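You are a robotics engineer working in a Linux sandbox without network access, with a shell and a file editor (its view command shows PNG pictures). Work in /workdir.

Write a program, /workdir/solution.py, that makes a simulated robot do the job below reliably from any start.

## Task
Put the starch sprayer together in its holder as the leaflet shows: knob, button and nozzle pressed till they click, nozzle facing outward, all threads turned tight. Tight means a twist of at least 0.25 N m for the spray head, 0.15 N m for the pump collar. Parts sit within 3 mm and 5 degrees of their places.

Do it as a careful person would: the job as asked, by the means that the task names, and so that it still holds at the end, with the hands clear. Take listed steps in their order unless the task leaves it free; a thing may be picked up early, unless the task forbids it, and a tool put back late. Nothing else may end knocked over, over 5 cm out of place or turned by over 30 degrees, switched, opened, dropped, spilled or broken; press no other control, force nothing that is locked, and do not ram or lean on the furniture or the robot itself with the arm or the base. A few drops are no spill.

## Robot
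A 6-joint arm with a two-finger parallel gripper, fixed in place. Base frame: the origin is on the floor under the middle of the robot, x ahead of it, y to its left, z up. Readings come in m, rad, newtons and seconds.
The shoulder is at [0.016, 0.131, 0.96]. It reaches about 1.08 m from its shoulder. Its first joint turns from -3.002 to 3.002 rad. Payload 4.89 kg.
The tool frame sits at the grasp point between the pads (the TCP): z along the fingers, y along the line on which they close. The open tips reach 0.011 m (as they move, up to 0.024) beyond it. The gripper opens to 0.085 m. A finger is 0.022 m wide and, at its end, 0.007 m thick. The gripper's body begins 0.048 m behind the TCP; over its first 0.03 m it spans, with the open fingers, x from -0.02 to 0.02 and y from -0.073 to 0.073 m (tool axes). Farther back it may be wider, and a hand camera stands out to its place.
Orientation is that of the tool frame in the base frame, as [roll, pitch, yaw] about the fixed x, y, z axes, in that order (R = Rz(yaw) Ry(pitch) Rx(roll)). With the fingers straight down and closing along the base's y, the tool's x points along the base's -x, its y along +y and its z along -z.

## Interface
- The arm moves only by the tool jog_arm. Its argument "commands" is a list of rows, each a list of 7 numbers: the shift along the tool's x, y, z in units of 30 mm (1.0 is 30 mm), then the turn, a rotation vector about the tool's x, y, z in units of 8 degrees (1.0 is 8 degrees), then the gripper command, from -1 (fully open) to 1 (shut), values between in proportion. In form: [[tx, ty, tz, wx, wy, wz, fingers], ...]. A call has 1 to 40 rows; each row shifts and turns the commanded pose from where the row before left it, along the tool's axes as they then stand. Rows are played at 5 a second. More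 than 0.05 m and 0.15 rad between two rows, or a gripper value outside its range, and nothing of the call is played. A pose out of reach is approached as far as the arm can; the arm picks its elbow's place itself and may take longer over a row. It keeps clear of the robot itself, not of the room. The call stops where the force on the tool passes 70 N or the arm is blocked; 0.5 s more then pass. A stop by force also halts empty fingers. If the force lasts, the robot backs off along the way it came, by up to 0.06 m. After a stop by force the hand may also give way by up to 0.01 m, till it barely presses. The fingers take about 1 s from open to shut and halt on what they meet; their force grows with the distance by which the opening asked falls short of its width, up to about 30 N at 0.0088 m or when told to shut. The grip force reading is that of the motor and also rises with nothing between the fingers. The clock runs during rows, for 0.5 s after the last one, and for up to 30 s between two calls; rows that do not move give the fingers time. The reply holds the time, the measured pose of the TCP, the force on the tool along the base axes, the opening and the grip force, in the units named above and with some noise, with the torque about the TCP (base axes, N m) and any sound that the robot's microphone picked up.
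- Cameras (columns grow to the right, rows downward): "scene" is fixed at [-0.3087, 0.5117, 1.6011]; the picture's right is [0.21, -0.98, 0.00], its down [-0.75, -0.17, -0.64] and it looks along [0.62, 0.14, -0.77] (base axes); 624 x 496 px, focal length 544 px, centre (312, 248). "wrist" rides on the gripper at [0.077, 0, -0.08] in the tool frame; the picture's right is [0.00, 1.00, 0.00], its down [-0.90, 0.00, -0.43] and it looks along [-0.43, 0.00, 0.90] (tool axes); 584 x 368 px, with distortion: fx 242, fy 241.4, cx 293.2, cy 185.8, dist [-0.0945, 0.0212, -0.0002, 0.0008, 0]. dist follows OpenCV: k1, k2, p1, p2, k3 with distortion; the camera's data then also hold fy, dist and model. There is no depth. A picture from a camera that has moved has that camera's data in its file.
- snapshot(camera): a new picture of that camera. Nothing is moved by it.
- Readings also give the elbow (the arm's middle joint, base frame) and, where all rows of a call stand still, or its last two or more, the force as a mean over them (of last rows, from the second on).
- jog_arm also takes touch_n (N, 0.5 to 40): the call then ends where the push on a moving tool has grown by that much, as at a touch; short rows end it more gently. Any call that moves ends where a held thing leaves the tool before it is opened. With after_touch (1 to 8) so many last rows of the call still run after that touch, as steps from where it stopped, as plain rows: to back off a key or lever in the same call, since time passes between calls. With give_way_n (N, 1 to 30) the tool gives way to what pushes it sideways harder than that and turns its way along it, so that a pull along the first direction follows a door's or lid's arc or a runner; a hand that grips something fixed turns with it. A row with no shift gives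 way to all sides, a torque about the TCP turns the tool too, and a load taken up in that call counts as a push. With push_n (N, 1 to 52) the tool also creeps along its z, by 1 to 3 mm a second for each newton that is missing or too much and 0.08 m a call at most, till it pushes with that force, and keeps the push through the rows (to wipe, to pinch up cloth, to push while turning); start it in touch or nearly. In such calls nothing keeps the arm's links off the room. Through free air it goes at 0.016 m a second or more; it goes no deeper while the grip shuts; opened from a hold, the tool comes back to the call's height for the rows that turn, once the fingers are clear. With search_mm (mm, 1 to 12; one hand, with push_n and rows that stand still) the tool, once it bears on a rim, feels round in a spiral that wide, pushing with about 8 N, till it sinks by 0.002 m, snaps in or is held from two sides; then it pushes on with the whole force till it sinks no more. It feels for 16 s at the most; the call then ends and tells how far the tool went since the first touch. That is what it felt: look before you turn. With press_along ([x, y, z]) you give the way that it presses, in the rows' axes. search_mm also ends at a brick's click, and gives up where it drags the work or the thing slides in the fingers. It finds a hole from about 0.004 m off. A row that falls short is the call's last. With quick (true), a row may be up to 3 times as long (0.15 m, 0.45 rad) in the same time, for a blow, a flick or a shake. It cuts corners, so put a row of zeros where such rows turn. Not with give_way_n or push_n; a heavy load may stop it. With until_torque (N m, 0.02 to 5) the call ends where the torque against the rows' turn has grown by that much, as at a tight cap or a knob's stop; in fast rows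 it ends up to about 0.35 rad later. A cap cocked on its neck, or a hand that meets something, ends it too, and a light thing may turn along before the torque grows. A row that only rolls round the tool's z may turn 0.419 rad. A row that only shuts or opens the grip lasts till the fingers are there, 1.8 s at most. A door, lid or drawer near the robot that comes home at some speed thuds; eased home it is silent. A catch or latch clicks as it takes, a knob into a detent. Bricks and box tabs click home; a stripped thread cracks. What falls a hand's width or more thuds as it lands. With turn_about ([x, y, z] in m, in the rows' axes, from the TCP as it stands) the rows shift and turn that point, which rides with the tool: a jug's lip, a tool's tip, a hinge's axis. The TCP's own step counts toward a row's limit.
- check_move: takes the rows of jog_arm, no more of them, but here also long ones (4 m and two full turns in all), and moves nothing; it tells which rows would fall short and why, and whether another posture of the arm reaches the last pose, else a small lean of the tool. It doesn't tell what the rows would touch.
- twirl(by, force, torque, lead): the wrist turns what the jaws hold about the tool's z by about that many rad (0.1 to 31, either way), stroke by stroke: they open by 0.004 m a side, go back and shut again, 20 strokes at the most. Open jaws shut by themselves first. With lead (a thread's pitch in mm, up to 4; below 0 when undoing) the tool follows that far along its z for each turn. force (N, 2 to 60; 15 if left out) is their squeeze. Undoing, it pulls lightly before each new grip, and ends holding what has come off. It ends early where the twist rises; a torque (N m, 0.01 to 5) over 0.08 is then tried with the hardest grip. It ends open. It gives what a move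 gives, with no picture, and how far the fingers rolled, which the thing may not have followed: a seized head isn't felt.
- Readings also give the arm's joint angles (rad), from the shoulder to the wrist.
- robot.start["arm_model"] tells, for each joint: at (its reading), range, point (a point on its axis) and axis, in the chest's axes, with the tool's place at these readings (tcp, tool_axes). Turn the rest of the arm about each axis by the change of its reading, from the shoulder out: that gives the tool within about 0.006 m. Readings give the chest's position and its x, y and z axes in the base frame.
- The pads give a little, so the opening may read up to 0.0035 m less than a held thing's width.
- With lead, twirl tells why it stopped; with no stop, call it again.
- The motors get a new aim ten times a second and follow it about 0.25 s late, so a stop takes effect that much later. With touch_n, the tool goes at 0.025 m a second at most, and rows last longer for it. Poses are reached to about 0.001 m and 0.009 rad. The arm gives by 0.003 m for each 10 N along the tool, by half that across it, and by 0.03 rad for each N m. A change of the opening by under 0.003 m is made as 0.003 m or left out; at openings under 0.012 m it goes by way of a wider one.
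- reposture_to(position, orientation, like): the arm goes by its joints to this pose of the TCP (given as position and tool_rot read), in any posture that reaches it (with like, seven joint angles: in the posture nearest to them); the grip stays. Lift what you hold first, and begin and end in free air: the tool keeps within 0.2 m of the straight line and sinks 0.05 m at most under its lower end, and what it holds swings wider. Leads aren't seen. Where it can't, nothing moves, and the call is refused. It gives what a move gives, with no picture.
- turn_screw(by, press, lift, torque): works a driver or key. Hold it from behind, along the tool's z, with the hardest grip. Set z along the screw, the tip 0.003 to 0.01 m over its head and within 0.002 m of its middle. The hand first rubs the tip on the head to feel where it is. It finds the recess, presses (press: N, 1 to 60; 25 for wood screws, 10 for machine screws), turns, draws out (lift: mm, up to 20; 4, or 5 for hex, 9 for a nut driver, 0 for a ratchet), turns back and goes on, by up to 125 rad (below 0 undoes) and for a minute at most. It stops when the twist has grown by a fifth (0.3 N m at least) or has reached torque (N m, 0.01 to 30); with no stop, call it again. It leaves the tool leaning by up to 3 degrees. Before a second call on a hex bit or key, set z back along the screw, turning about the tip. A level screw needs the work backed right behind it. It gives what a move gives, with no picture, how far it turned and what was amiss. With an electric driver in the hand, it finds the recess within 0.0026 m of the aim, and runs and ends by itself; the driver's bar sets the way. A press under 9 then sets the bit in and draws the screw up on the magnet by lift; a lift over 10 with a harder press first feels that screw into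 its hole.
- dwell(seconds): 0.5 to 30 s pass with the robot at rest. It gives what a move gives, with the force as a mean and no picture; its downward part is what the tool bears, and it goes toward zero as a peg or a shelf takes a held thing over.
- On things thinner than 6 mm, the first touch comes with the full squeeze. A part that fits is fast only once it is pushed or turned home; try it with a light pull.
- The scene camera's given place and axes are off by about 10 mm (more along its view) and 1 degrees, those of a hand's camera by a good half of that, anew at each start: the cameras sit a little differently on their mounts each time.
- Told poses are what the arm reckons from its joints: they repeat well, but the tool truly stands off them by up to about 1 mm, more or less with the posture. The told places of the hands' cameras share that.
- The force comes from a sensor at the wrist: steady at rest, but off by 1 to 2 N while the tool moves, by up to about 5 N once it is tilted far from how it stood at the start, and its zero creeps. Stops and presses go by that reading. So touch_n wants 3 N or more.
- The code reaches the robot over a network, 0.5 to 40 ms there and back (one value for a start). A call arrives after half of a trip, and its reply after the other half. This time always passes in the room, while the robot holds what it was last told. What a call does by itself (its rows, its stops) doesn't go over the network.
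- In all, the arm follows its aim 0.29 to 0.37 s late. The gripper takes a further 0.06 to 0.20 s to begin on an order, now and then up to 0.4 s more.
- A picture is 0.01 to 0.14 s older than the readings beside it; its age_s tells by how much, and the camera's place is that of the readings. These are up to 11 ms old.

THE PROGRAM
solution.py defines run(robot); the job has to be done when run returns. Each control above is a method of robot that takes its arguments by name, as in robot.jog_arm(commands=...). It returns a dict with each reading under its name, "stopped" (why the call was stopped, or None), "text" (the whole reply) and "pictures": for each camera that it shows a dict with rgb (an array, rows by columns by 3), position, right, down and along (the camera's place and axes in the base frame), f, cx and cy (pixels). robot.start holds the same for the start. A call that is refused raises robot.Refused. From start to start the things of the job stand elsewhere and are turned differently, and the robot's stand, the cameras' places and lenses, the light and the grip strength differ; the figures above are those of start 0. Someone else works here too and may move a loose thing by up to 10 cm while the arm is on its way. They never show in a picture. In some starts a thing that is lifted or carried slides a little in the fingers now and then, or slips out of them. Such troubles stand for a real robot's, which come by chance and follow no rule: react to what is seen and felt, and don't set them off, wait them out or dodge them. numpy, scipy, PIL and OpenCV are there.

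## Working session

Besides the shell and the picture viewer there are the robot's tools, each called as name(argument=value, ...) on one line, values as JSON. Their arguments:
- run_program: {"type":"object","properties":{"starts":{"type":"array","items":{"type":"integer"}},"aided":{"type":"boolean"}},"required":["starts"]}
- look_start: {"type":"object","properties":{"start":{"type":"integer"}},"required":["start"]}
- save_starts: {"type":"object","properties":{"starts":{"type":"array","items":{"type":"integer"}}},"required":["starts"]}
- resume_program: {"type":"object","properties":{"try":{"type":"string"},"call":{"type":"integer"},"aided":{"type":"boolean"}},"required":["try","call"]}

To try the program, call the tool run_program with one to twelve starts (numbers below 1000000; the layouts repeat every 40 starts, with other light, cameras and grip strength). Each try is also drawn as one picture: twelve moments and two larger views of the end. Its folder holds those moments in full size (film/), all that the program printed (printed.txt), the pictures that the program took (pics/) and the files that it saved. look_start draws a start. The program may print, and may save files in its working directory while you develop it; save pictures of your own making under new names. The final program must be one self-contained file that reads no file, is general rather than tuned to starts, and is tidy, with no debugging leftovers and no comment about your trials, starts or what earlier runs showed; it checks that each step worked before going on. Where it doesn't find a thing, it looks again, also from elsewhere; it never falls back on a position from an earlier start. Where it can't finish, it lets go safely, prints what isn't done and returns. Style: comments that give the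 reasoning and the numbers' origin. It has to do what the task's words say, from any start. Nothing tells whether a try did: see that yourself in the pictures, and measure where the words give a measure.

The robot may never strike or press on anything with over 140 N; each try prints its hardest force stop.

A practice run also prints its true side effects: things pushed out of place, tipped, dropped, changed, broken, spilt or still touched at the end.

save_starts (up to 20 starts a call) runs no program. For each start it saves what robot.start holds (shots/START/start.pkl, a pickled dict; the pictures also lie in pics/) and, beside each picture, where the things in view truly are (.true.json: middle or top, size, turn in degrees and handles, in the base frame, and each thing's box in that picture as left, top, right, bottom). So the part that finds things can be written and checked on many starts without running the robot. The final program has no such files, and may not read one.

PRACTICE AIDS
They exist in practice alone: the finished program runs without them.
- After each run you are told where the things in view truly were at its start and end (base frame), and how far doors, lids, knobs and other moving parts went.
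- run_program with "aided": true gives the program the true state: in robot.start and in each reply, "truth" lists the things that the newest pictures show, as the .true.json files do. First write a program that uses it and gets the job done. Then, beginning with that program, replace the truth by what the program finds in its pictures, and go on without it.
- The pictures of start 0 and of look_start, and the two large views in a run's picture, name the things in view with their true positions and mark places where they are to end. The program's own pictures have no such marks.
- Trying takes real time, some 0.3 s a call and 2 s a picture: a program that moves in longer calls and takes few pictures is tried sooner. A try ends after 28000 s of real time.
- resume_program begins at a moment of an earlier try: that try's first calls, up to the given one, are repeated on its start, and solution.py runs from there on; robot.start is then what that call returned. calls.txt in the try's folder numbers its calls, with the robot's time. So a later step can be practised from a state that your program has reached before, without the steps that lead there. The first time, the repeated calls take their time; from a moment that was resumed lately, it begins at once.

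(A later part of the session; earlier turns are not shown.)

```bash
cd /workdir && cat src/50_finding.py; ls runs/063_start851 runs/063_start851/pics | head -30; ls runs/063_start851/pics | wc -l; ls dev tmp | head -150
```

```text
# ---------------------------------------------------------------- finding things

def ramp(value, zero, one):
    """A soft threshold: 0 at `zero`, 1 at `one`."""
    return np.clip((value - zero) / (one - zero), 0, 1)


def best(candidates):
    """Of (score, pose) pairs, the one that scores highest."""
    return max(candidates, key=lambda candidate: candidate[0], default=(0, None))


def peaks(scores, places, apart, count):
    """Indices of the highest scores above zero whose places lie well apart."""
    scores, found = scores.copy(), []
    while len(found) < count and scores.max(initial=0) > 0:
        found.append(np.argmax(scores))
        scores[length(places - places[found[-1]]) < apart] = 0
    return found


def climb(score, poses, spread, rounds, settle=lambda poses: poses):
    """Random search: keeps the best poses and tries others around them, ever nearer.
    `spread` is in mm along and degrees about the frame's axes."""
    random = np.random.default_rng(1)
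    for k in range(rounds):
        kept = np.resize(poses[np.argsort(-in_batches(score, poses))[:12]], (300, 4, 4))
        jolt = random.normal(size=(300, 6)) * spread * 0.65 ** k
        jolt[:12] = 0
        poses = settle(pose(kept[:, :3, 3] + jolt[:, :3], jolt[:, 3:] * DEG) @ pose(-kept[:, :3, 3]) @ kept)
    return poses[np.argmax(score(poses))]


def find_bench(view, reach, turn, height):
    """How well the fixture's edges match the view, and its pose, sought within `reach` mm and `turn` degrees.

    Whatever the light's cast, the wooden stands are browner than the table round them and than the bottle."""
    red, green, blue = cv2.split(view.rgb)
    brown = cv2.GaussianBlur(ramp(np.minimum(red - green, green - blue) / (red + 20), 0, 0.3), (0, 0), 2)
    around = np.column_stack(grid(np.arange(-220, 190, 45.0), np.arange(-200, 170, 45.0), [0]))
    around = np.vstack([around[FIXTURE.distance(around) > 20], np.tile([0, 0, 75], (12, 1))])  # table and bottle
    wood = FIXTURE.filling(40)

    def colour(poses):
        inside, outside = (view.read(brown, view.project(carry(poses, points))).mean(-1) for points in (wood, around))
        return inside - outside

    def score(poses):
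        return colour(poses) + rough_match(LANDMARKS, poses, view, 12)

    x, y, turn = grid(*[np.arange(-reach, reach + 1, 20.0)] * 2, np.arange(-turn, turn + 1, 10) * DEG)
    places = np.column_stack([x, y, 0 * x + height])
    shown = view.sees(places, [])
    poses = pose(places[shown], np.outer(turn[shown], UP))
    found = []
    ends = carry(poses, np.array([[-150.0, 0, 0], [0, 0, 0]])).reshape(-1, 6)  # of the rack and the holder
    for k in peaks(in_batches(colour, poses), ends, 70, 12):
        T = climb(score, poses[k:k + 1], (12, 12, 0, 0, 0, 6), 7)
        T = fit(LANDMARKS, T, [view], [(BOTTLE, T)], (10, 10, 10, 1, 1, 3), (3, 2, 1.5, 1))
        share, count = edge_support(LANDMARKS, T, [view], [(BOTTLE, T)])
        found.append((share * min(1, count / 300), stood(T, height)))  # under 300 points, little of it is in view
    return best(found)


def evidence(part, view):
    """How much each pixel looks like the part (0 to 1). The views are balanced so that the table reads 128."""
    if part not in view.evidence:
        hue, saturation, value = cv2.split(cv2.cvtColor(view.rgb / 128, cv2.COLOR_RGB2HSV))
        if part.colour == "black":
            like = ramp(value, 0.6, 0.4) * ramp(saturation, 0.45, 0.25)
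        elif part.colour == "grey":  # like the table: only light and shade set it off
            around = cv2.medianBlur(np.uint8(np.clip(100 * value, 1, 255)), 41) / 100
            like = ramp(np.abs(value / around - 1), 0.03, 0.25) * ramp(saturation, 0.45, 0.25)
        else:
            middle, width = part.colour
            like = np.exp(-0.5 * (wrap((hue - middle) * DEG) / (width * DEG)) ** 2) * ramp(saturation, 0.2, 0.45)
        view.evidence[part] = np.float16(cv2.GaussianBlur(np.float32(like), (0, 0), 1))
    return view.evidence[part]


def colour_support(part, T, views, things):
    """The share of the part's visible body that has its colour. Where a bright colour burns out at the camera's 255,
    its hue shifts, so such a pixel can speak for the part but hardly against it."""
    body, agreeing, count = carry(T, part.flesh), 0.0, 5.0  # the 5 keeps a few lucky points from counting as proof
    for view in views:
        pixels = view.project(body[view.sees(body, things)])
        marks, raw = view.read(evidence(part, view), pixels), view.read(view.raw, pixels)
        burnt = (raw.max(-1) > 245) & (raw.min(-1) < 215)  # and yet not white
        agreeing += marks.sum()
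        count += np.where(burnt, marks.clip(min=0.1), 1).sum()
    return agreeing / count


def likeness(part, poses, views):
    """For many poses at once, how well the views show the part there by its colour and its edges."""
    step = length(part.high - part.low) / 12
    return sum((0.5 * view.read(evidence(part, view), view.project(carry(poses, part.flesh))).mean(-1)
                + rough_match(part, poses, view, step) for view in views), np.zeros(len(poses)))


def likely_spots(part, views, first, things, heights, count):
    """Points over the bench, well apart, at which the views agree on the part's colour.
    Those that lacked it in the `first` views come first."""
    def marks(view):
        return view.read(evidence(part, view) * view.open, view.project(spots))

    def agreement(some):
        total, sightings = np.zeros(len(spots)), 1
        for view in some:
            behind = view.eye + (spots - view.eye) * view.eye[2] / (view.eye[2] - spots[:, 2:] + 1e-9)
            seen = view.sees(behind if part.colour in ("black", "grey") else spots, things)  # against bare table
            total, sightings = total + seen * marks(view), sightings + seen
        return total / sightings

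    spots = np.column_stack(grid(np.arange(-450, 297, 5.0), np.arange(-405, 270, 5.0), heights))
    spots = spots[sum(marks(view) for view in views) > 0.8]  # about one clear sighting
    score = agreement(views) - 0.15
    found = peaks(score - agreement(first), spots[:, :2], 25, count)
    found += [k for k in peaks(score, spots[:, :2], 25, count) if np.all(length(spots[found] - spots[k]) > 10)]
    return spots[found]


def pose_at(part, spot, views, things, posture):
    """The pose that best explains the views, given that some bit of the part is at the spot, and that it is
    "upright", "lying" or "any way" up."""
    views = sorted((v for v in views if v.sees(spot[None], things)[0]), key=lambda v: length(v.eye - spot))[:4]

    def score(poses):
        return likeness(part, poses @ pose(-part.middle), views)

    def settle(poses):
        """What is nearly down on the bench, or sunk in it, rests on it."""
        lowest = carry(poses, part.skin - part.middle)[..., 2].min(-1)
        poses[:, 2, 3] -= lowest * (lowest < 6)
        return poses

    random = np.random.default_rng(2)
    count = 300 if posture == "upright" else 2500
    turns = about("z", random.uniform(-np.pi, np.pi, count))
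    if posture != "upright":
        tips = np.arccos(random.uniform(-1.2, 1.2, count).clip(-1, 1) * (posture != "lying"))
        turns = turns @ about("y", tips) @ turns[::-1]
    poses = pose(spot) @ turns @ pose(part.middle - random.choice(part.flesh, count))
    if posture == "upright":
        poses[:, 2, 3] = part.middle[2] + part.stands
        T = climb(score, poses, (5, 5, 0, 0, 0, 20), 4)
    else:
        sway = 15 * (posture != "lying")
        T = climb(score, settle(poses), (5, 5, 3, sway, sway, 15), 6, settle)
    return T @ pose(-part.middle)


def other_ways(part, T, views, may_flip):
    """The pose T with those that are easily taken for it: end for end, and spun about the part's axis."""
    ends = [T, T @ along("z", part.high[2]) @ DOWN] if may_flip else [T]
    spins = [end @ about("z", np.arange(0, 360, 3) * DEG) for end in ends if not part.round]
    return ends + [poses[np.argmax(likeness(part, poses, views))] for poses in spins]


def jostled(part, T, views):
    """The likeliest poses round T for a long part that has fallen into a hole there, where it may stick at any
    height and lean. Most of it is then hidden, so only a fit tells which of them is right."""
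    if not part.long:
        return []
    jolt = np.random.default_rng(3).normal(size=(2000, 6)) * (3, 3, 10, 6, 6, 0)
    poses = T @ pose(part.middle + jolt[:, :3], jolt[:, 3:] * DEG) @ pose(-part.middle)
    scores = in_batches(lambda some: likeness(part, some, views), poses)
    return list(poses[peaks(scores - scores.min(), carry(poses, UP[None] * part.high[2])[:, 0], 4, 8)])


def pose_in_hand(part, expected, view, tips):
    """The held part's pose: it may have slid along the pads, and a long one may have swung between them."""
    pivot = view.tool @ along("z", tips - 5)

    def likeliest(*ranges):
        x, z, swing = grid(*ranges)
        poses = pivot @ pose(np.column_stack([x, 0 * x, z])) @ about("y", swing * DEG) @ inverse(pivot) @ expected
        return poses[np.argmax(likeness(part, poses, [view]))]

    # Each try has a start, its freedom and the doubt against it. Across the pads, which are 22 mm wide, a part
    # can slide 14 mm at most and still be held.
    spin = 0.01 if part.round else 2
    level, free = (1, 0.3, 0.01, 0.01, 0.01, spin), (2, 0.3, 2, 1, 4, spin)
    tries = [(expected, level, 0), (likeliest(np.arange(-14, 14.1, 0.5), [0], [0]), level, 0.5), (expected, free, 1.3)]
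    if part.high[2] > 40:
        tries += [(likeliest(np.arange(-12, 13, 2), np.arange(0, 11, 2), swings), free, 1.5)
                  for swings in ([0], np.r_[-12:13:3, -90:91:7.5])]
    found = []
    for T, slack, doubt in tries:
        T = fit(part, T, [view], [], slack, (3, 2, 1.5, 1, 1, 0.7), view.tool)
        share, count = edge_support(part, T, [view], [])
        # One picture tells depth and swing poorly. A change must explain it better than chance would, and
        # chance goes with the root of the number of edge points in sight.
        found.append((share - doubt / np.sqrt(count + 1), T))
    return best(found)[1]


def white_balance(views):
    """Gains that make the grey table read 128 in each channel."""
    table = np.column_stack(grid(np.arange(-250, 280, 15.0), np.arange(-380, 180, 15.0), [0]))
    things = [(FIXTURE, HERE), (BOTTLE, HERE)]
    return 128 / np.median(np.vstack([v.read(v.rgb, v.project(table[v.sees(table, things)])) for v in views]), 0)


def find_nearby(shape, views, xs, ys, turns, step):
    """Of all these places and turns on the bench, the one at which the shape best matches the views."""
    x, y, turn = grid(xs, ys, turns * DEG)
    poses = pose(np.column_stack([x, y, 0 * x]), np.outer(turn, UP))
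    return poses[np.argmax(in_batches(lambda some: sum(rough_match(shape, some, view, step) for view in views), poses))]


def find_leaflet(views, things):
    """The leaflet leans somewhere at the back of the bench, and the hand has to keep off it."""
    T = find_nearby(SHEET, views, np.arange(-60, 100, 5.0), np.arange(150, 260, 4.0), np.arange(-9, 9.1, 1), 30)
    return fit(SHEET, T, views, things, (10, 10, 0.01, 0.01, 0.01, 2), (3, 2, 1.5, 1))
runs/063_start851:
calls.txt
film
film.png
pics
printed.txt
solution.py

runs/063_start851/pics:
000_scene.json
000_scene.png
000_wrist.json
000_wrist.png
007_wrist.json
007_wrist.png
010_wrist.json
010_wrist.png
014_wrist.json
014_wrist.png
018_wrist.json
018_wrist.png
021_wrist.json
021_wrist.png
025_wrist.json
025_wrist.png
028_wrist.json
028_wrist.png
033_wrist.json
033_wrist.png
037_wrist.json
474
dev:
ba0.py
base.py
crop.py
e1.py
e10.py
e11.py
e2.py
e3.py
e4.py
e5.py
e6.py
e7.py
e8.py
e9.py
ed.py
hops.py
meas.py
mkresume.py
off.py
qs.py
replay.py
sheet.py
show.sh
spy.py
t1.py
t2.py
t3.py
t4.py
t5.py
t6.py
t7.py
t8.py
x1.py
x2.py
y1.py
y2.py
y3.py
y4.py
y5.py
y6.py
y7.py
z1.py
z2.py

tmp:
a.png
a.txt
a1.py
a2.py
a3.py
a4.py
a5.py
a6.py
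a7.py
all.txt
all_scene.png
b.png
b.txt
b1.py
b1a.txt
b1b.txt
b2.py
b3.py
c0.py
c1.png
c1.py
c2.png
c2.py
c3.py
c4.py
c5.py
c6.py
c7.py
c8.py
c9.py
cal16.pkl
cal_049_start764.pkl
cal_049_start765.pkl
cal_049_start767.pkl
cases.pkl
d1.py
d2.py
d3.py
d4.py
d5.py
e1.py
e10.py
e11.py
e12.py
e13.py
e14.py
e2.png
e2.py
e20.py
e21.py
e22.py
e3.py
e4.py
e5.py
e6.py
e7.py
e8.py
e9.py
ed1.py
ed2.py
ed3.py
ed4.py
ed5.py
ed6.py
ed7.py
ed8.py
ed9.py
edit1.py
edit2.py
edit3.py
edit4.py
edit5.py
edit6.py
f0.py
f1.py
f2.py
fits0.pkl
fits1.pkl
fk.py
g1.py
g1_0.pkl
g1_1.pkl
g2.py
grips.pkl
h1.py
h2.py
h3.py
h4.py
ins.pkl
l3.py
list.py
list2.py
m0.png
m1.png
m1.py
m16.png
m2.py
m24.png
m3.py
m32.png
m4.py
m5.py
m6.py
m7.py
```

```bash
cd /workdir && cat dev/off.py dev/replay.py; cat tmp/c1.py; nproc; head -50 runs/063_start851/calls.txt
```

```text
"""offline helpers: load the sources and a run's pictures"""
import glob, pickle, json, time, sys, os
for _f in sorted(glob.glob('/workdir/src/*.py')): exec(compile(open(_f).read(), _f, 'exec'))
exec(open('/workdir/dev/spy.py').read())
sys.path.insert(0, '/workdir/dev'); from sheet import sheet
np.set_printoptions(suppress=True, precision=2, linewidth=170)
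I4 = np.eye(4)
def load_log(run):
    L = pickle.load(open(f'{run}/log.pkl', 'rb'))
    files = {c: sorted(glob.glob(f'{run}/pics/*_{c}.png'), key=lambda f: int(os.path.basename(f).split('_')[0])) for c in ('wrist', 'scene')}
    for e in L:
        e['pic']['rgb'] = cv2.imread(files[e['cam']].pop(0))[:, :, ::-1].copy()
        e['told'] = pose(1000 * np.array(e['position']), Rotation.from_euler('xyz', e['tool_rot']).as_rotvec())
    return L
def mk_view(e, bench, mount, gain=1.0):
    if e['cam'] == 'scene': return View(e['pic'], inverse(bench) @ camera_pose(e['pic']))
    return View(e['pic'], inverse(bench) @ camera_pose(e['pic']) @ mount, inverse(bench) @ e['told'], 1000 * e['opening'], gain)
def vec(T): return np.r_[T[:3, 3], Rotation.from_matrix(T[:3, :3]).as_rotvec() / DEG]
def overlay(view, items, things=(), centre=None, half=None, px=500, label='', step=1.5, col=(0, 255, 255)):
    im = np.uint8(view.rgb.clip(0, 255))[:, :, ::-1].copy()
    if centre is None: s = px / view.width; M = np.array([[s, 0, (s-1)/2], [0, s, (s-1)/2]]); size = (px, int(view.height * s))
    else:
        c = view.project(np.array(centre, float)); hp = half * view.matrix[0, 0] / length(centre - view.eye); s = px / (2 * hp)
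        M = np.array([[s, 0, px / 2 - s * c[0]], [0, s, px / 2 - s * c[1]]]); size = (px, px)
    im = cv2.warpAffine(im, M, size, flags=cv2.INTER_CUBIC)
    for shape, T in items:
        P, W = shape.edges(T, view.eye, step); P = P[length(W) > 0]; P = P[view.sees(P, [(shape, T)] + [t for t in things if t[0] is not shape])]
        for q in view.project(P) * s + M[:, 2]: cv2.circle(im, (int(q[0] * 16), int(q[1] * 16)), 10, col, -1, cv2.LINE_AA, 4)
    cv2.putText(im, label, (5, 15), 0, 0.5, (0, 255, 0), 1)
    return im

def dimfit(make, x0, data, reaches=(2, 1.5, 1, 1, 0.7, 0.7), slack=2.0, free=None, step=1.5):
    """data: list of [T, views, things]; fits the dimensions x and (by `free` slack) each pose"""
    x = np.array(x0, float); ch = np.zeros(len(x) + 6 * len(data))
    for reach in reaches:
        S = make(*x); D = [make(*(x + 1e-3 * np.eye(len(x))[k])) for k in range(len(x))]; rows = []
        for i, (T, views, things) in enumerate(data):
            for v in views:
                P, W = S.edges(T, v.eye, step); seen = v.sees(P, [(S, T)] + things) & (length(W) > 0)
                if not seen.any(): continue
                px, n = v.normals(P[seen], W[seen]); off, clear = v.edge_near(px, n, reach)
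                push = np.column_stack([dot(v.project(P[seen] + 0.1 * k) - px, n) / 0.1 for k in np.eye(3)])
                J = np.zeros((len(px), len(ch)))
                for k, d in enumerate(D):
                    Q = d.edges(T, v.eye, step)[0]
                    if Q.shape == P.shape: J[:, k] = dot((Q - P)[seen], push) / 1e-3
                J[:, len(x) + 6 * i:len(x) + 6 * i + 6] = pose_slopes(P[seen], push, T); rows.append((J, off, clear))
        st = best_step(rows, reach, np.r_[np.full(len(x), slack), np.tile(free if free is not None else [1e-3] * 6, len(data))], ch); ch += st; x += st[:len(x)]
        for i, d in enumerate(data): s6 = st[len(x) + 6 * i:][:6]; d[0] = d[0] @ pose(s6[:3], s6[3:] * DEG)
    return x
def calibrated(run):
    """log, mount, bench for an aided run whose first pictures are the survey"""
    L = load_log(run); f = f'{run}/cal.pkl'
    if not os.path.exists(f):
        W = [e for e in L if e['tag'] == 'survey']; mount = calibrate([e['pic'] for e in W]); b = true_bench(L[0])
        T, seat = fit_mount(LANDMARKS, I4, [mk_view(e, b, mount) for e in W], [(BOTTLE, I4)], (3, 2, 1.5, 1, .7, .7))
        pickle.dump((mount @ seat, b @ pose(T[:3, 3], (0, 0, heading(T)))), open(f, 'wb'))
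    return (L, *pickle.load(open(f, 'rb')))
def survey_views(run, tag='survey'):
    L, mount, bench = calibrated(run); W = [e for e in L if e['tag'] == tag]
    V = [mk_view(e, bench, mount) for e in W]; g = white_balance(V)
    P = {}
    for e in L[:12]: P.update(true_places(e, bench))
    return [mk_view(e, bench, mount, g) for e in W], P, (L, mount, bench, g)
def lv(e):
    return View(e['pic'], e['camera'], e['tool'], 1000 * e['opening'], e['gain'])
BYNAME = {p.name: p for p in PARTS}
def lplaces(e):
    out = {}
    for k, T in e['places'].items(): out[BYNAME[k] if k in BYNAME else [FIXTURE, BOTTLE, ROOM, LEAFLET][k]] = T
    return out
def lbench(e): return e['told'] @ inverse(e['tool'])
def ltruth(e, part):
    t = true_things(e).get(part.name)
    return t and (carry(inverse(lbench(e)), 1000 * np.array([t['centre']]))[0], t['tilt'], t['yaw'], t)
class _NoArm:
    def jaws(s, *a): pass
def mk_cell(places, views=(), done=(), cls=None):
    c = (cls or Cell).__new__(cls or Cell); c.places = dict(places); c.views = list(views); c.done = list(done); c.unsure = set(); c.refuted = {p: [] for p in PARTS}; c.held = None; c.first = []; c.likeliest = {p: [pose((0,0,100))] for p in PARTS}; c.likeliest[PLUNGER] += [stood(hole.at, PLUNGER.stands) for hole in RACK_HOLES]
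    c.random = np.random.default_rng(0); c.arm = _NoArm(); c.tour = lambda *a: []; c.fast = set(); return c
def all_views(L):
    """gives every wrist picture of a y1 log its camera, tool and gain"""
    ref = [e for e in L if 'camera' in e][-1]; bench = lbench(ref); mount = inverse(inverse(bench) @ camera_pose(ref['pic'])) @ ref['camera']
    for e in L:
        if e['cam'] == 'wrist': e.update(camera=inverse(bench) @ camera_pose(e['pic']) @ mount, tool=inverse(bench) @ e['told'], gain=ref['gain'])
    return bench
"""replay.py RUN [calls]: runs the current sources against a run's recorded replies; prints memory and time by stage"""
exec(open('/workdir/dev/off.py').read())
import resource
run_dir = 'runs/' + sys.argv[1]; limit = int(sys.argv[2]) if len(sys.argv) > 2 else 1e9
L = pickle.load(open(run_dir + '/log.pkl', 'rb')); C = pickle.load(open(run_dir + '/calls.pkl', 'rb'))
files = {c: sorted(glob.glob(f'{run_dir}/pics/*_{c}.png'), key=lambda f: int(os.path.basename(f).split('_')[0])) for c in ('wrist', 'scene')}
for e in L: e['file'] = files[e['cam']].pop(0)
def pics(n): return {e['cam']: dict(e['pic'], rgb=cv2.imread(e['file'])[:, :, ::-1].copy()) for e in L if e['n'] == n}
class Fake:
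    class Refused(Exception): pass
    def __init__(s):
        s.n = 0; s.start = dict(position=L[0]['position'], tool_rot=L[0]['tool_rot'], opening=L[0]['opening'], wrist_force=[0, 0, 0], stopped=None, pictures=pics(0)); s.peak = 0
    def __getattr__(s, name):
        def call(**kw):
            n, nm, tag, k, r = C[s.n]; s.n += 1
            if peak > rss() + 40 or abs(rss() - s.peak) > 60: print(n, tag, 'peak', peak, 'now', rss(), 'cpu %.0f' % time.process_time(), flush=True); s.peak = rss()
            if nm != name or n > limit: print('end at', n, nm, name, 'peak', peak, 'now', rss(), 'cpu %.0f' % time.process_time()); sys.exit()
            return dict(r, pictures=pics(n))
        return call
run(Fake())
print('peak', resource.getrusage(0).ru_maxrss // 1024)
import sys
exec(open('/workdir/dev/off.py').read())
run,a,b=sys.argv[1],int(sys.argv[2]),int(sys.argv[3])
C=pickle.load(open(f'runs/{run}/calls.pkl','rb')); L=pickle.load(open(f'runs/{run}/log.pkl','rb')); e=[e for e in L if 'places' in e][-1]
e['told']=pose(1000*np.array(e['position']),Rotation.from_euler('xyz',e['tool_rot']).as_rotvec()); B=inverse(lbench(e))
for n,name,tag,kw,r in C:
    if a<=n<=b and 'position' in r:
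        T=B@pose(1000*np.array(r['position']),Rotation.from_euler('xyz',r['tool_rot']).as_rotvec())
        print(n,'%.1f'%r['time_s'],name,tag[:18],{k:v for k,v in kw.items() if k!='press_along'},T[:3,3].round(1),'hd %.0f tilt %.0f'%(heading(T)/DEG,lean(T@DOWN)/DEG),'op %.1f'%(1000*r['opening']),np.round(r['wrist_force'],1),r.get('heard') or '',(r['stopped'] or '')[:110])
2
1 6.2 s jog_arm
2 7.8 s jog_arm
3 11.1 s jog_arm
4 11.9 s jog_arm
5 12.0 s snapshot
6 14.9 s jog_arm
7 15.8 s jog_arm
8 15.8 s snapshot
9 17.9 s jog_arm
10 18.8 s jog_arm
11 18.8 s snapshot
12 22.2 s jog_arm
13 23.0 s jog_arm
14 23.1 s snapshot
15 24.9 s jog_arm
16 25.7 s jog_arm
17 25.7 s snapshot
18 30.7 s jog_arm
19 31.6 s jog_arm
20 31.6 s snapshot
21 33.4 s jog_arm
22 34.2 s jog_arm
23 34.2 s snapshot
24 38.3 s jog_arm
25 39.1 s jog_arm
26 40.0 s jog_arm
27 40.0 s snapshot
28 43.0 s jog_arm
29 43.8 s jog_arm
30 43.9 s snapshot
31 46.5 s jog_arm
32 47.3 s jog_arm
33 47.3 s snapshot
34 78.2 s jog_arm
35 79.6 s jog_arm
36 80.4 s jog_arm
37 80.5 s snapshot
38 83.0 s jog_arm
39 83.8 s jog_arm
40 83.8 s snapshot
41 84.9 s jog_arm
42 88.1 s jog_arm
43 91.6 s jog_arm
44 92.4 s jog_arm
45 92.4 s snapshot
46 93.8 s jog_arm
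47 95.2 s jog_arm
48 98.7 s jog_arm
49 99.5 s jog_arm
50 99.5 s snapshot
```

```bash
cd /workdir && grep -n "colour" src/20_models.py; sed -n 1,140p src/40_vision.py
```

```text
44:    def __init__(self, name, solids, holds, colour, stands=0):
47:        self.colour = colour  # "black", "grey", or the middle and the width of its hue in degrees
51:        self.flesh = self.filling(40)  # points at which to sample its colour
59:            [Hold(102, 40), Hold(70, 31.2, 8), Hold(26, 7.4), Hold(5, 23.6)], colour=(135, 20))
63:            [Hold(4.8, 12.3, 3, shift=14.2)], colour=(9, 6), stands=13)
70:            [Hold(41, 31.8, 8), Hold(11, 55.6, 8)], colour=(219, 15))
73:              [Hold(90, 29.8), Hold(62, 23, 8), Hold(38, 23, 8), Hold(16, 23, 8)], colour="grey")
78:               colour="grey", stands=6)
81:              [Hold(13, 39.6, 8), Hold(6, 39.6)], colour="black")
84:            [Hold(10.3, 36.2)], colour=(46, 6))
87:              [Hold(15, 17.4), Hold(11.5, 17.4)], colour=(3, 7))
91:              [Hold(14, 18.5, 8), Hold(3.5, 18.5)], colour=(22, 4))


# ---------------------------------------------------------------- pictures

def camera_pose(picture):
    """The camera's told pose in the base frame."""
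    axes = np.column_stack([picture["right"], picture["down"], picture["along"]])
    return pose(1000 * np.array(picture["position"]), Rotation.from_matrix(axes).as_rotvec())


def lens(picture):
    """Camera matrix and distortion. The told centre counts from a pixel's corner, OpenCV from its middle."""
    matrix = np.array([[picture["f"], 0, picture["cx"] - 0.5],
                       [0, picture.get("fy", picture["f"]), picture["cy"] - 0.5], [0, 0, 1]])
    return matrix, np.array(picture.get("dist", np.zeros(5)), float)


def calibrate(pictures):
    """How the hand camera truly sits on its mount (it is off by up to 10 mm), as a pose in its told axes.

    The two sight lines to a feature seen from two places must meet; the mount error is what makes them."""
    sift, matcher = cv2.SIFT_create(contrastThreshold=0.02, enable_precise_upscale=True), cv2.BFMatcher()
    rays, marks = [], []
    for picture in pictures:
        spots, mark = sift.detectAndCompute(cv2.cvtColor(picture["rgb"], cv2.COLOR_RGB2GRAY), None)
        small = [k for k, spot in enumerate(spots) if spot.size < 8]  # big blobs shift with the viewpoint
        flat = cv2.undistortPointsIter(np.float64([[spots[k].pt] for k in small]), *lens(picture), None, None,
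                                       (cv2.TERM_CRITERIA_COUNT, 30, 0))[:, 0]
        rays.append(np.column_stack([flat, np.ones(len(flat))]))
        marks.append(mark[small])
    # Lowe's test: a match counts only if it is clearly better than the runner-up.
    matches = [(i, j, *rays[i][best.queryIdx], *rays[j][best.trainIdx])
               for i in range(len(pictures)) for j in range(i)
               for best, second in matcher.knnMatch(marks[i], marks[j], k=2) if best.distance < 0.75 * second.distance]
    matches = np.array(matches)
    matches = matches[length(matches[:, 2:5] - matches[:, 5:]) > 0.02]  # the fingers stand still in the picture
    told = np.array([camera_pose(picture) for picture in pictures])

    def misses(error, matches):
        """By how many pixels each pair of sight lines misses, to first order (Sampson's distance)."""
        cameras = told @ pose(error[:3], error[3:] * DEG)
        a, b = cameras[np.int32(matches[:, 0])], cameras[np.int32(matches[:, 1])]
        ray_a, ray_b = dot(a[:, :3, :3], matches[:, None, 2:5]), dot(b[:, :3, :3], matches[:, None, 5:])
        line_a, line_b = np.cross(b[:, :3, 3] - a[:, :3, 3], ray_b), np.cross(b[:, :3, 3] - a[:, :3, 3], ray_a)
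        slopes = [dot(line, camera[:, :3, k]) for line, camera in ((line_a, a), (line_b, b)) for k in (0, 1)]
        return pictures[0]["f"] * dot(line_b, ray_b) / np.linalg.norm(slopes, axis=0)

    error = np.zeros(6)
    for limit, scale in ((15, 2), (3, 0.5), (1.2, 0.3)):  # pixels; false matches drop out as the fit sharpens
        kept = matches[np.abs(misses(error, matches)) < limit]
        error = least_squares(misses, error, args=(kept,), loss="cauchy", f_scale=scale).x
    return pose(error[:3], error[3:] * DEG)


def edge_field(rgb):
    """Edges as a doubled-angle field on a twice finer grid, measured against the local brightness,
    so that an edge counts as much in a shadow as in the light."""
    fine = cv2.resize(rgb, None, fx=2, fy=2, interpolation=cv2.INTER_CUBIC)
    level = fine.mean(2, keepdims=True) + 30
    gx, gy = (cv2.Sobel(fine, cv2.CV_32F, k, 1 - k) / (4 * level) for k in (1, 0))
    return np.dstack([dot(gx, gx) - dot(gy, gy), 2 * dot(gx, gy)])


class View:
    """A picture with its camera's pose in the bench frame; for the hand camera also the tool's pose and opening.
    Many are kept at a time, so the images that are worked out from it are stored in half precision."""

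    def __init__(self, picture, camera, tool=None, opening=None, gain=1.0):
        self.camera, self.tool, self.evidence = camera, tool, {}
        self.matrix, self.distortion = lens(picture)
        self.raw, self.gain = picture["rgb"], np.float32(gain)
        self.height, self.width = self.raw.shape[:2]
        self.open = np.zeros((self.height, self.width), np.uint8)  # where neither border nor fingers are
        self.open[4:-4, 4:-4] = 1
        if tool is not None:
            centres, radii = hand_balls(opening)
            skin = centres[:, None] + (radii[:, None, None] + 1) * np.vstack([np.eye(3), -np.eye(3)])
            for side in (1, -1):
                finger = skin[(side * centres[:, 1] > 0) & (centres[:, 2] > -70)].reshape(-1, 3)
                cv2.fillConvexPoly(self.open, cv2.convexHull(np.int32(self.project(carry(tool, finger)) + 0.5)), 0)
            self.open[-25:] = 0  # the gripper's body
        field = edge_field(self.rgb)
        capped = field / (length(field)[..., None] + 0.04 ** 2)  # 4 % a pixel stands out from the grain
        coarse = cv2.resize(capped, (self.width, self.height), interpolation=cv2.INTER_AREA)
        self.field = np.float16(field)
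        self.soft_field = np.float16(cv2.GaussianBlur(coarse, (0, 0), 1.2) * self.open[..., None])

    @property
    def rgb(self):
        """The picture with its grain smoothed and its cast taken out."""
        return cv2.GaussianBlur(np.float32(self.raw), (0, 0), 0.7) * self.gain

    @property
    def eye(self):
        return self.camera[:3, 3]

    def project(self, points):
        """Pixels of points; those behind the camera land outside the picture."""
        own = (points - self.eye) @ self.camera[:3, :3]
        depth = np.maximum(own[..., 2], 1e-3)
        x, y = np.clip(own[..., 0] / depth, -9, 9), np.clip(own[..., 1] / depth, -9, 9)
        k1, k2, p1, p2 = self.distortion[:4]
        r2 = x * x + y * y
        bulge = 1 + r2 * (k1 + r2 * k2)
        bent = np.stack([x * bulge + 2 * p1 * x * y + p2 * (r2 + 2 * x * x),
                         y * bulge + 2 * p2 * x * y + p1 * (r2 + 2 * y * y)], -1)
        return bent * np.diag(self.matrix)[:2] + self.matrix[:2, 2]

    def read(self, image, pixels):
        """The values of an image of this view's size at the nearest pixels."""
        cell = np.int32(pixels.clip(0, (self.width - 1, self.height - 1)) + 0.5)
        return np.float32(image[cell[..., 1], cell[..., 0]])

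    def sees(self, points, things):
        """Which points lie in the picture with neither the fingers nor one of the things before them."""
        seen = self.read(self.open, self.project(points)) > 0
        for shape, T in things:
            seen[seen] = ~shape.hides(T, points[seen], self.eye)
        return seen

    def normals(self, points, ways):
        """Pixels of edge points and the unit normals of their edges in the picture."""
        pixels = self.project(points)
        run = unit(self.project(points + 0.1 * ways) - pixels)
        return pixels, np.stack([run[..., 1], -run[..., 0]], -1)

    def edge_near(self, pixels, normals, reach):
        """How far along its normal each pixel has an edge of its own direction, and how clear that is (0 to 1)."""
        offsets = np.arange(-np.ceil(2.5 * reach) - 0.5, np.ceil(2.5 * reach) + 1, 0.5)
        spots = 2 * (pixels[:, None] + offsets[:, None] * normals[:, None]) + 0.5
        (left, top), (right, bottom) = np.int32(spots.min((0, 1))).clip(min=0), np.int32(spots.max((0, 1))) + 2
        field = cv2.remap(np.float32(self.field[top:bottom, left:right]), np.float32(spots - (left, top)), None,
                          cv2.INTER_LINEAR)
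        strength = np.sqrt(dot(field, doubled(normals)[:, None]).clip(min=0))
        before, here, after = strength[:, :-2], strength[:, 1:-1], strength[:, 2:]
        clear = here ** 2 / (here ** 2 + 0.03 ** 2) * ((here > before) & (here >= after))
        offset = offsets[1:-1] + 0.25 * (after - before) / np.maximum(2 * here - before - after, 1e-9)
        best = np.argmax(clear * here ** 0.3 * np.exp(-0.5 * (offset / reach) ** 2), 1)[:, None]
        clear = np.take_along_axis(clear, best, 1)[:, 0]
        return np.take_along_axis(offset, best, 1)[:, 0] * (clear > 0), clear
```

```bash
cd /workdir && cat runs/063_start851/pics/010_wrist.json; grep -l "cal_" tmp/*.py; cat $(grep -l "cal_" tmp/*.py | head -1); ls runs/063_start851/pics | grep wrist.png | tr '\n' ' '
```

```text
{"position": [0.2462, 0.5065, 1.0696], "right": [-1.0, -0.0089, -0.0008], "down": [-0.0084, 0.903, 0.4294], "along": [-0.003, 0.4294, -0.9032], "f": 242.0, "cx": 293.2, "cy": 185.8, "fy": 241.4, "dist": [-0.0945, 0.0212, -0.0002, 0.0008, 0], "model": "radial", "age_s": 0.023}tmp/q0.py
exec(open('/workdir/dev/off.py').read())
def pics(run):
    out={}
    for f in sorted(glob.glob(f'runs/{run}/pics/*_wrist.json')):
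        p=json.load(open(f)); p={k:np.array(v) if isinstance(v,list) else v for k,v in p.items()}; p['file']=f[:-4]+'png'; out[int(os.path.basename(f).split('_')[0])]=p
    return out
def prepared(run,x,y,yaw):
    P=pics(run); N=sorted(P); f=f'tmp/cal_{run}.pkl'
    lens_at=np.eye(4); lens_at[:3,:3]=np.array([[0,1,0],[-.902,0,-.431],[-.431,0,.902]]).T; lens_at[:3,3]=LENS_AT
    def view(n,bench,mount,gain=1.0,opening=85):
        p=dict(P[n],rgb=cv2.imread(P[n]['file'])[:,:,::-1].copy()); c=inverse(bench)@camera_pose(p)
        return View(p,c@mount,c@inverse(lens_at),opening,gain)
    if not os.path.exists(f):
        S=N[2:11]; mount=calibrate([dict(P[n],rgb=cv2.imread(P[n]['file'])[:,:,::-1].copy()) for n in S[:6]]); bench=pose((x,y,740),yaw*DEG*UP)
        for k in range(2):
            V=[view(n,bench,mount) for n in S]; T=find_nearby(LANDMARKS,V,*[np.arange(-12,13,3.0)]*2,np.arange(-3,3.1,1.5),12)
            T,seat=fit_mount(LANDMARKS,T,V,[(BOTTLE,T)],(5,4,3,2,1.5,1,.7,.7)); mount,bench=mount@seat,bench@stood(T,T[2,3])
        pickle.dump((bench,mount,white_balance([view(n,bench,mount) for n in S[:6]])),open(f,'wb'))
    c=pickle.load(open(f,'rb')); return N,lambda n:view(n,*c)
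def built(upto):
    P={FIXTURE:HERE,BOTTLE:HERE,ROOM:HERE}
    for s in STEPS[:PARTS.index(upto)+1]: P[s.part]=seat(s,P)@about('z',-11.5*DEG*(s.part is HEAD))
    return P
000_wrist.png 007_wrist.png 010_wrist.png 014_wrist.png 018_wrist.png 021_wrist.png 025_wrist.png 028_wrist.png 033_wrist.png 037_wrist.png 040_wrist.png 045_wrist.png 049_wrist.png 055_wrist.png 061_wrist.png 068_wrist.png 080_wrist.png 1000_wrist.png 1003_wrist.png 1006_wrist.png 1010_wrist.png 1015_wrist.png 1019_wrist.png 1022_wrist.png 1025_wrist.png 1029_wrist.png 102_wrist.png 1032_wrist.png 1036_wrist.png 1039_wrist.png 1042_wrist.png 1046_wrist.png 1049_wrist.png 1052_wrist.png 1055_wrist.png 1060_wrist.png 1066_wrist.png 1071_wrist.png 1077_wrist.png 1080_wrist.png 1083_wrist.png 1086_wrist.png 1089_wrist.png 108_wrist.png 1093_wrist.png 1096_wrist.png 1099_wrist.png 1102_wrist.png 1106_wrist.png 1109_wrist.png 1114_wrist.png 1117_wrist.png 1121_wrist.png 1124_wrist.png 1130_wrist.png 1135_wrist.png 1140_wrist.png 1159_wrist.png 115_wrist.png 1164_wrist.png 1170_wrist.png 1190_wrist.png 1195_wrist.png 1200_wrist.png 1205_wrist.png 1208_wrist.png 120_wrist.png 1211_wrist.png 1214_wrist.png 1217_wrist.png 1221_wrist.png 1224_wrist.png 1227_wrist.png 1232_wrist.png 1236_wrist.png 1240_wrist.png 1243_wrist.png 1247_wrist.png 1250_wrist.png 1256_wrist.png 1259_wrist.png 1264_wrist.png 1267_wrist.png 1271_wrist.png 1274_wrist.png 128_wrist.png 139_wrist.png 152_wrist.png 155_wrist.png 171_wrist.png 176_wrist.png 183_wrist.png 196_wrist.png 209_wrist.png 212_wrist.png 225_wrist.png 228_wrist.png 234_wrist.png 240_wrist.png 245_wrist.png 248_wrist.png 251_wrist.png 255_wrist.png 258_wrist.png 263_wrist.png 269_wrist.png 274_wrist.png 280_wrist.png 290_wrist.png 310_wrist.png 313_wrist.png 317_wrist.png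 321_wrist.png 327_wrist.png 335_wrist.png 352_wrist.png 355_wrist.png 360_wrist.png 363_wrist.png 366_wrist.png 369_wrist.png 372_wrist.png 378_wrist.png 383_wrist.png 387_wrist.png 393_wrist.png 401_wrist.png 418_wrist.png 421_wrist.png 427_wrist.png 432_wrist.png 439_wrist.png 448_wrist.png 463_wrist.png 466_wrist.png 478_wrist.png 481_wrist.png 486_wrist.png 491_wrist.png 497_wrist.png 507_wrist.png 526_wrist.png 529_wrist.png 534_wrist.png 540_wrist.png 546_wrist.png 554_wrist.png 570_wrist.png 573_wrist.png 579_wrist.png 584_wrist.png 589_wrist.png 592_wrist.png 595_wrist.png 598_wrist.png 601_wrist.png 610_wrist.png 616_wrist.png 621_wrist.png 627_wrist.png 630_wrist.png 633_wrist.png 636_wrist.png 639_wrist.png 644_wrist.png 649_wrist.png 655_wrist.png 675_wrist.png 680_wrist.png 685_wrist.png 690_wrist.png 693_wrist.png 696_wrist.png 699_wrist.png 702_wrist.png 707_wrist.png 713_wrist.png 718_wrist.png 723_wrist.png 726_wrist.png 729_wrist.png 732_wrist.png 735_wrist.png 740_wrist.png 746_wrist.png 752_wrist.png 772_wrist.png 777_wrist.png 782_wrist.png 787_wrist.png 790_wrist.png 793_wrist.png 797_wrist.png 800_wrist.png 805_wrist.png 810_wrist.png 815_wrist.png 821_wrist.png 826_wrist.png 833_wrist.png 838_wrist.png 845_wrist.png 850_wrist.png 853_wrist.png 856_wrist.png 859_wrist.png 862_wrist.png 866_wrist.png 872_wrist.png 875_wrist.png 878_wrist.png 881_wrist.png 887_wrist.png 890_wrist.png 893_wrist.png 896_wrist.png 899_wrist.png 906_wrist.png 911_wrist.png 916_wrist.png 922_wrist.png 925_wrist.png 928_wrist.png 931_wrist.png 934_wrist.png 939_wrist.png 945_wrist.png 950_wrist.png 969_wrist.png 974_wrist.png 979_wrist.png 984_wrist.png 987_wrist.png 990_wrist.png 993_wrist.png 996_wrist.png 
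```

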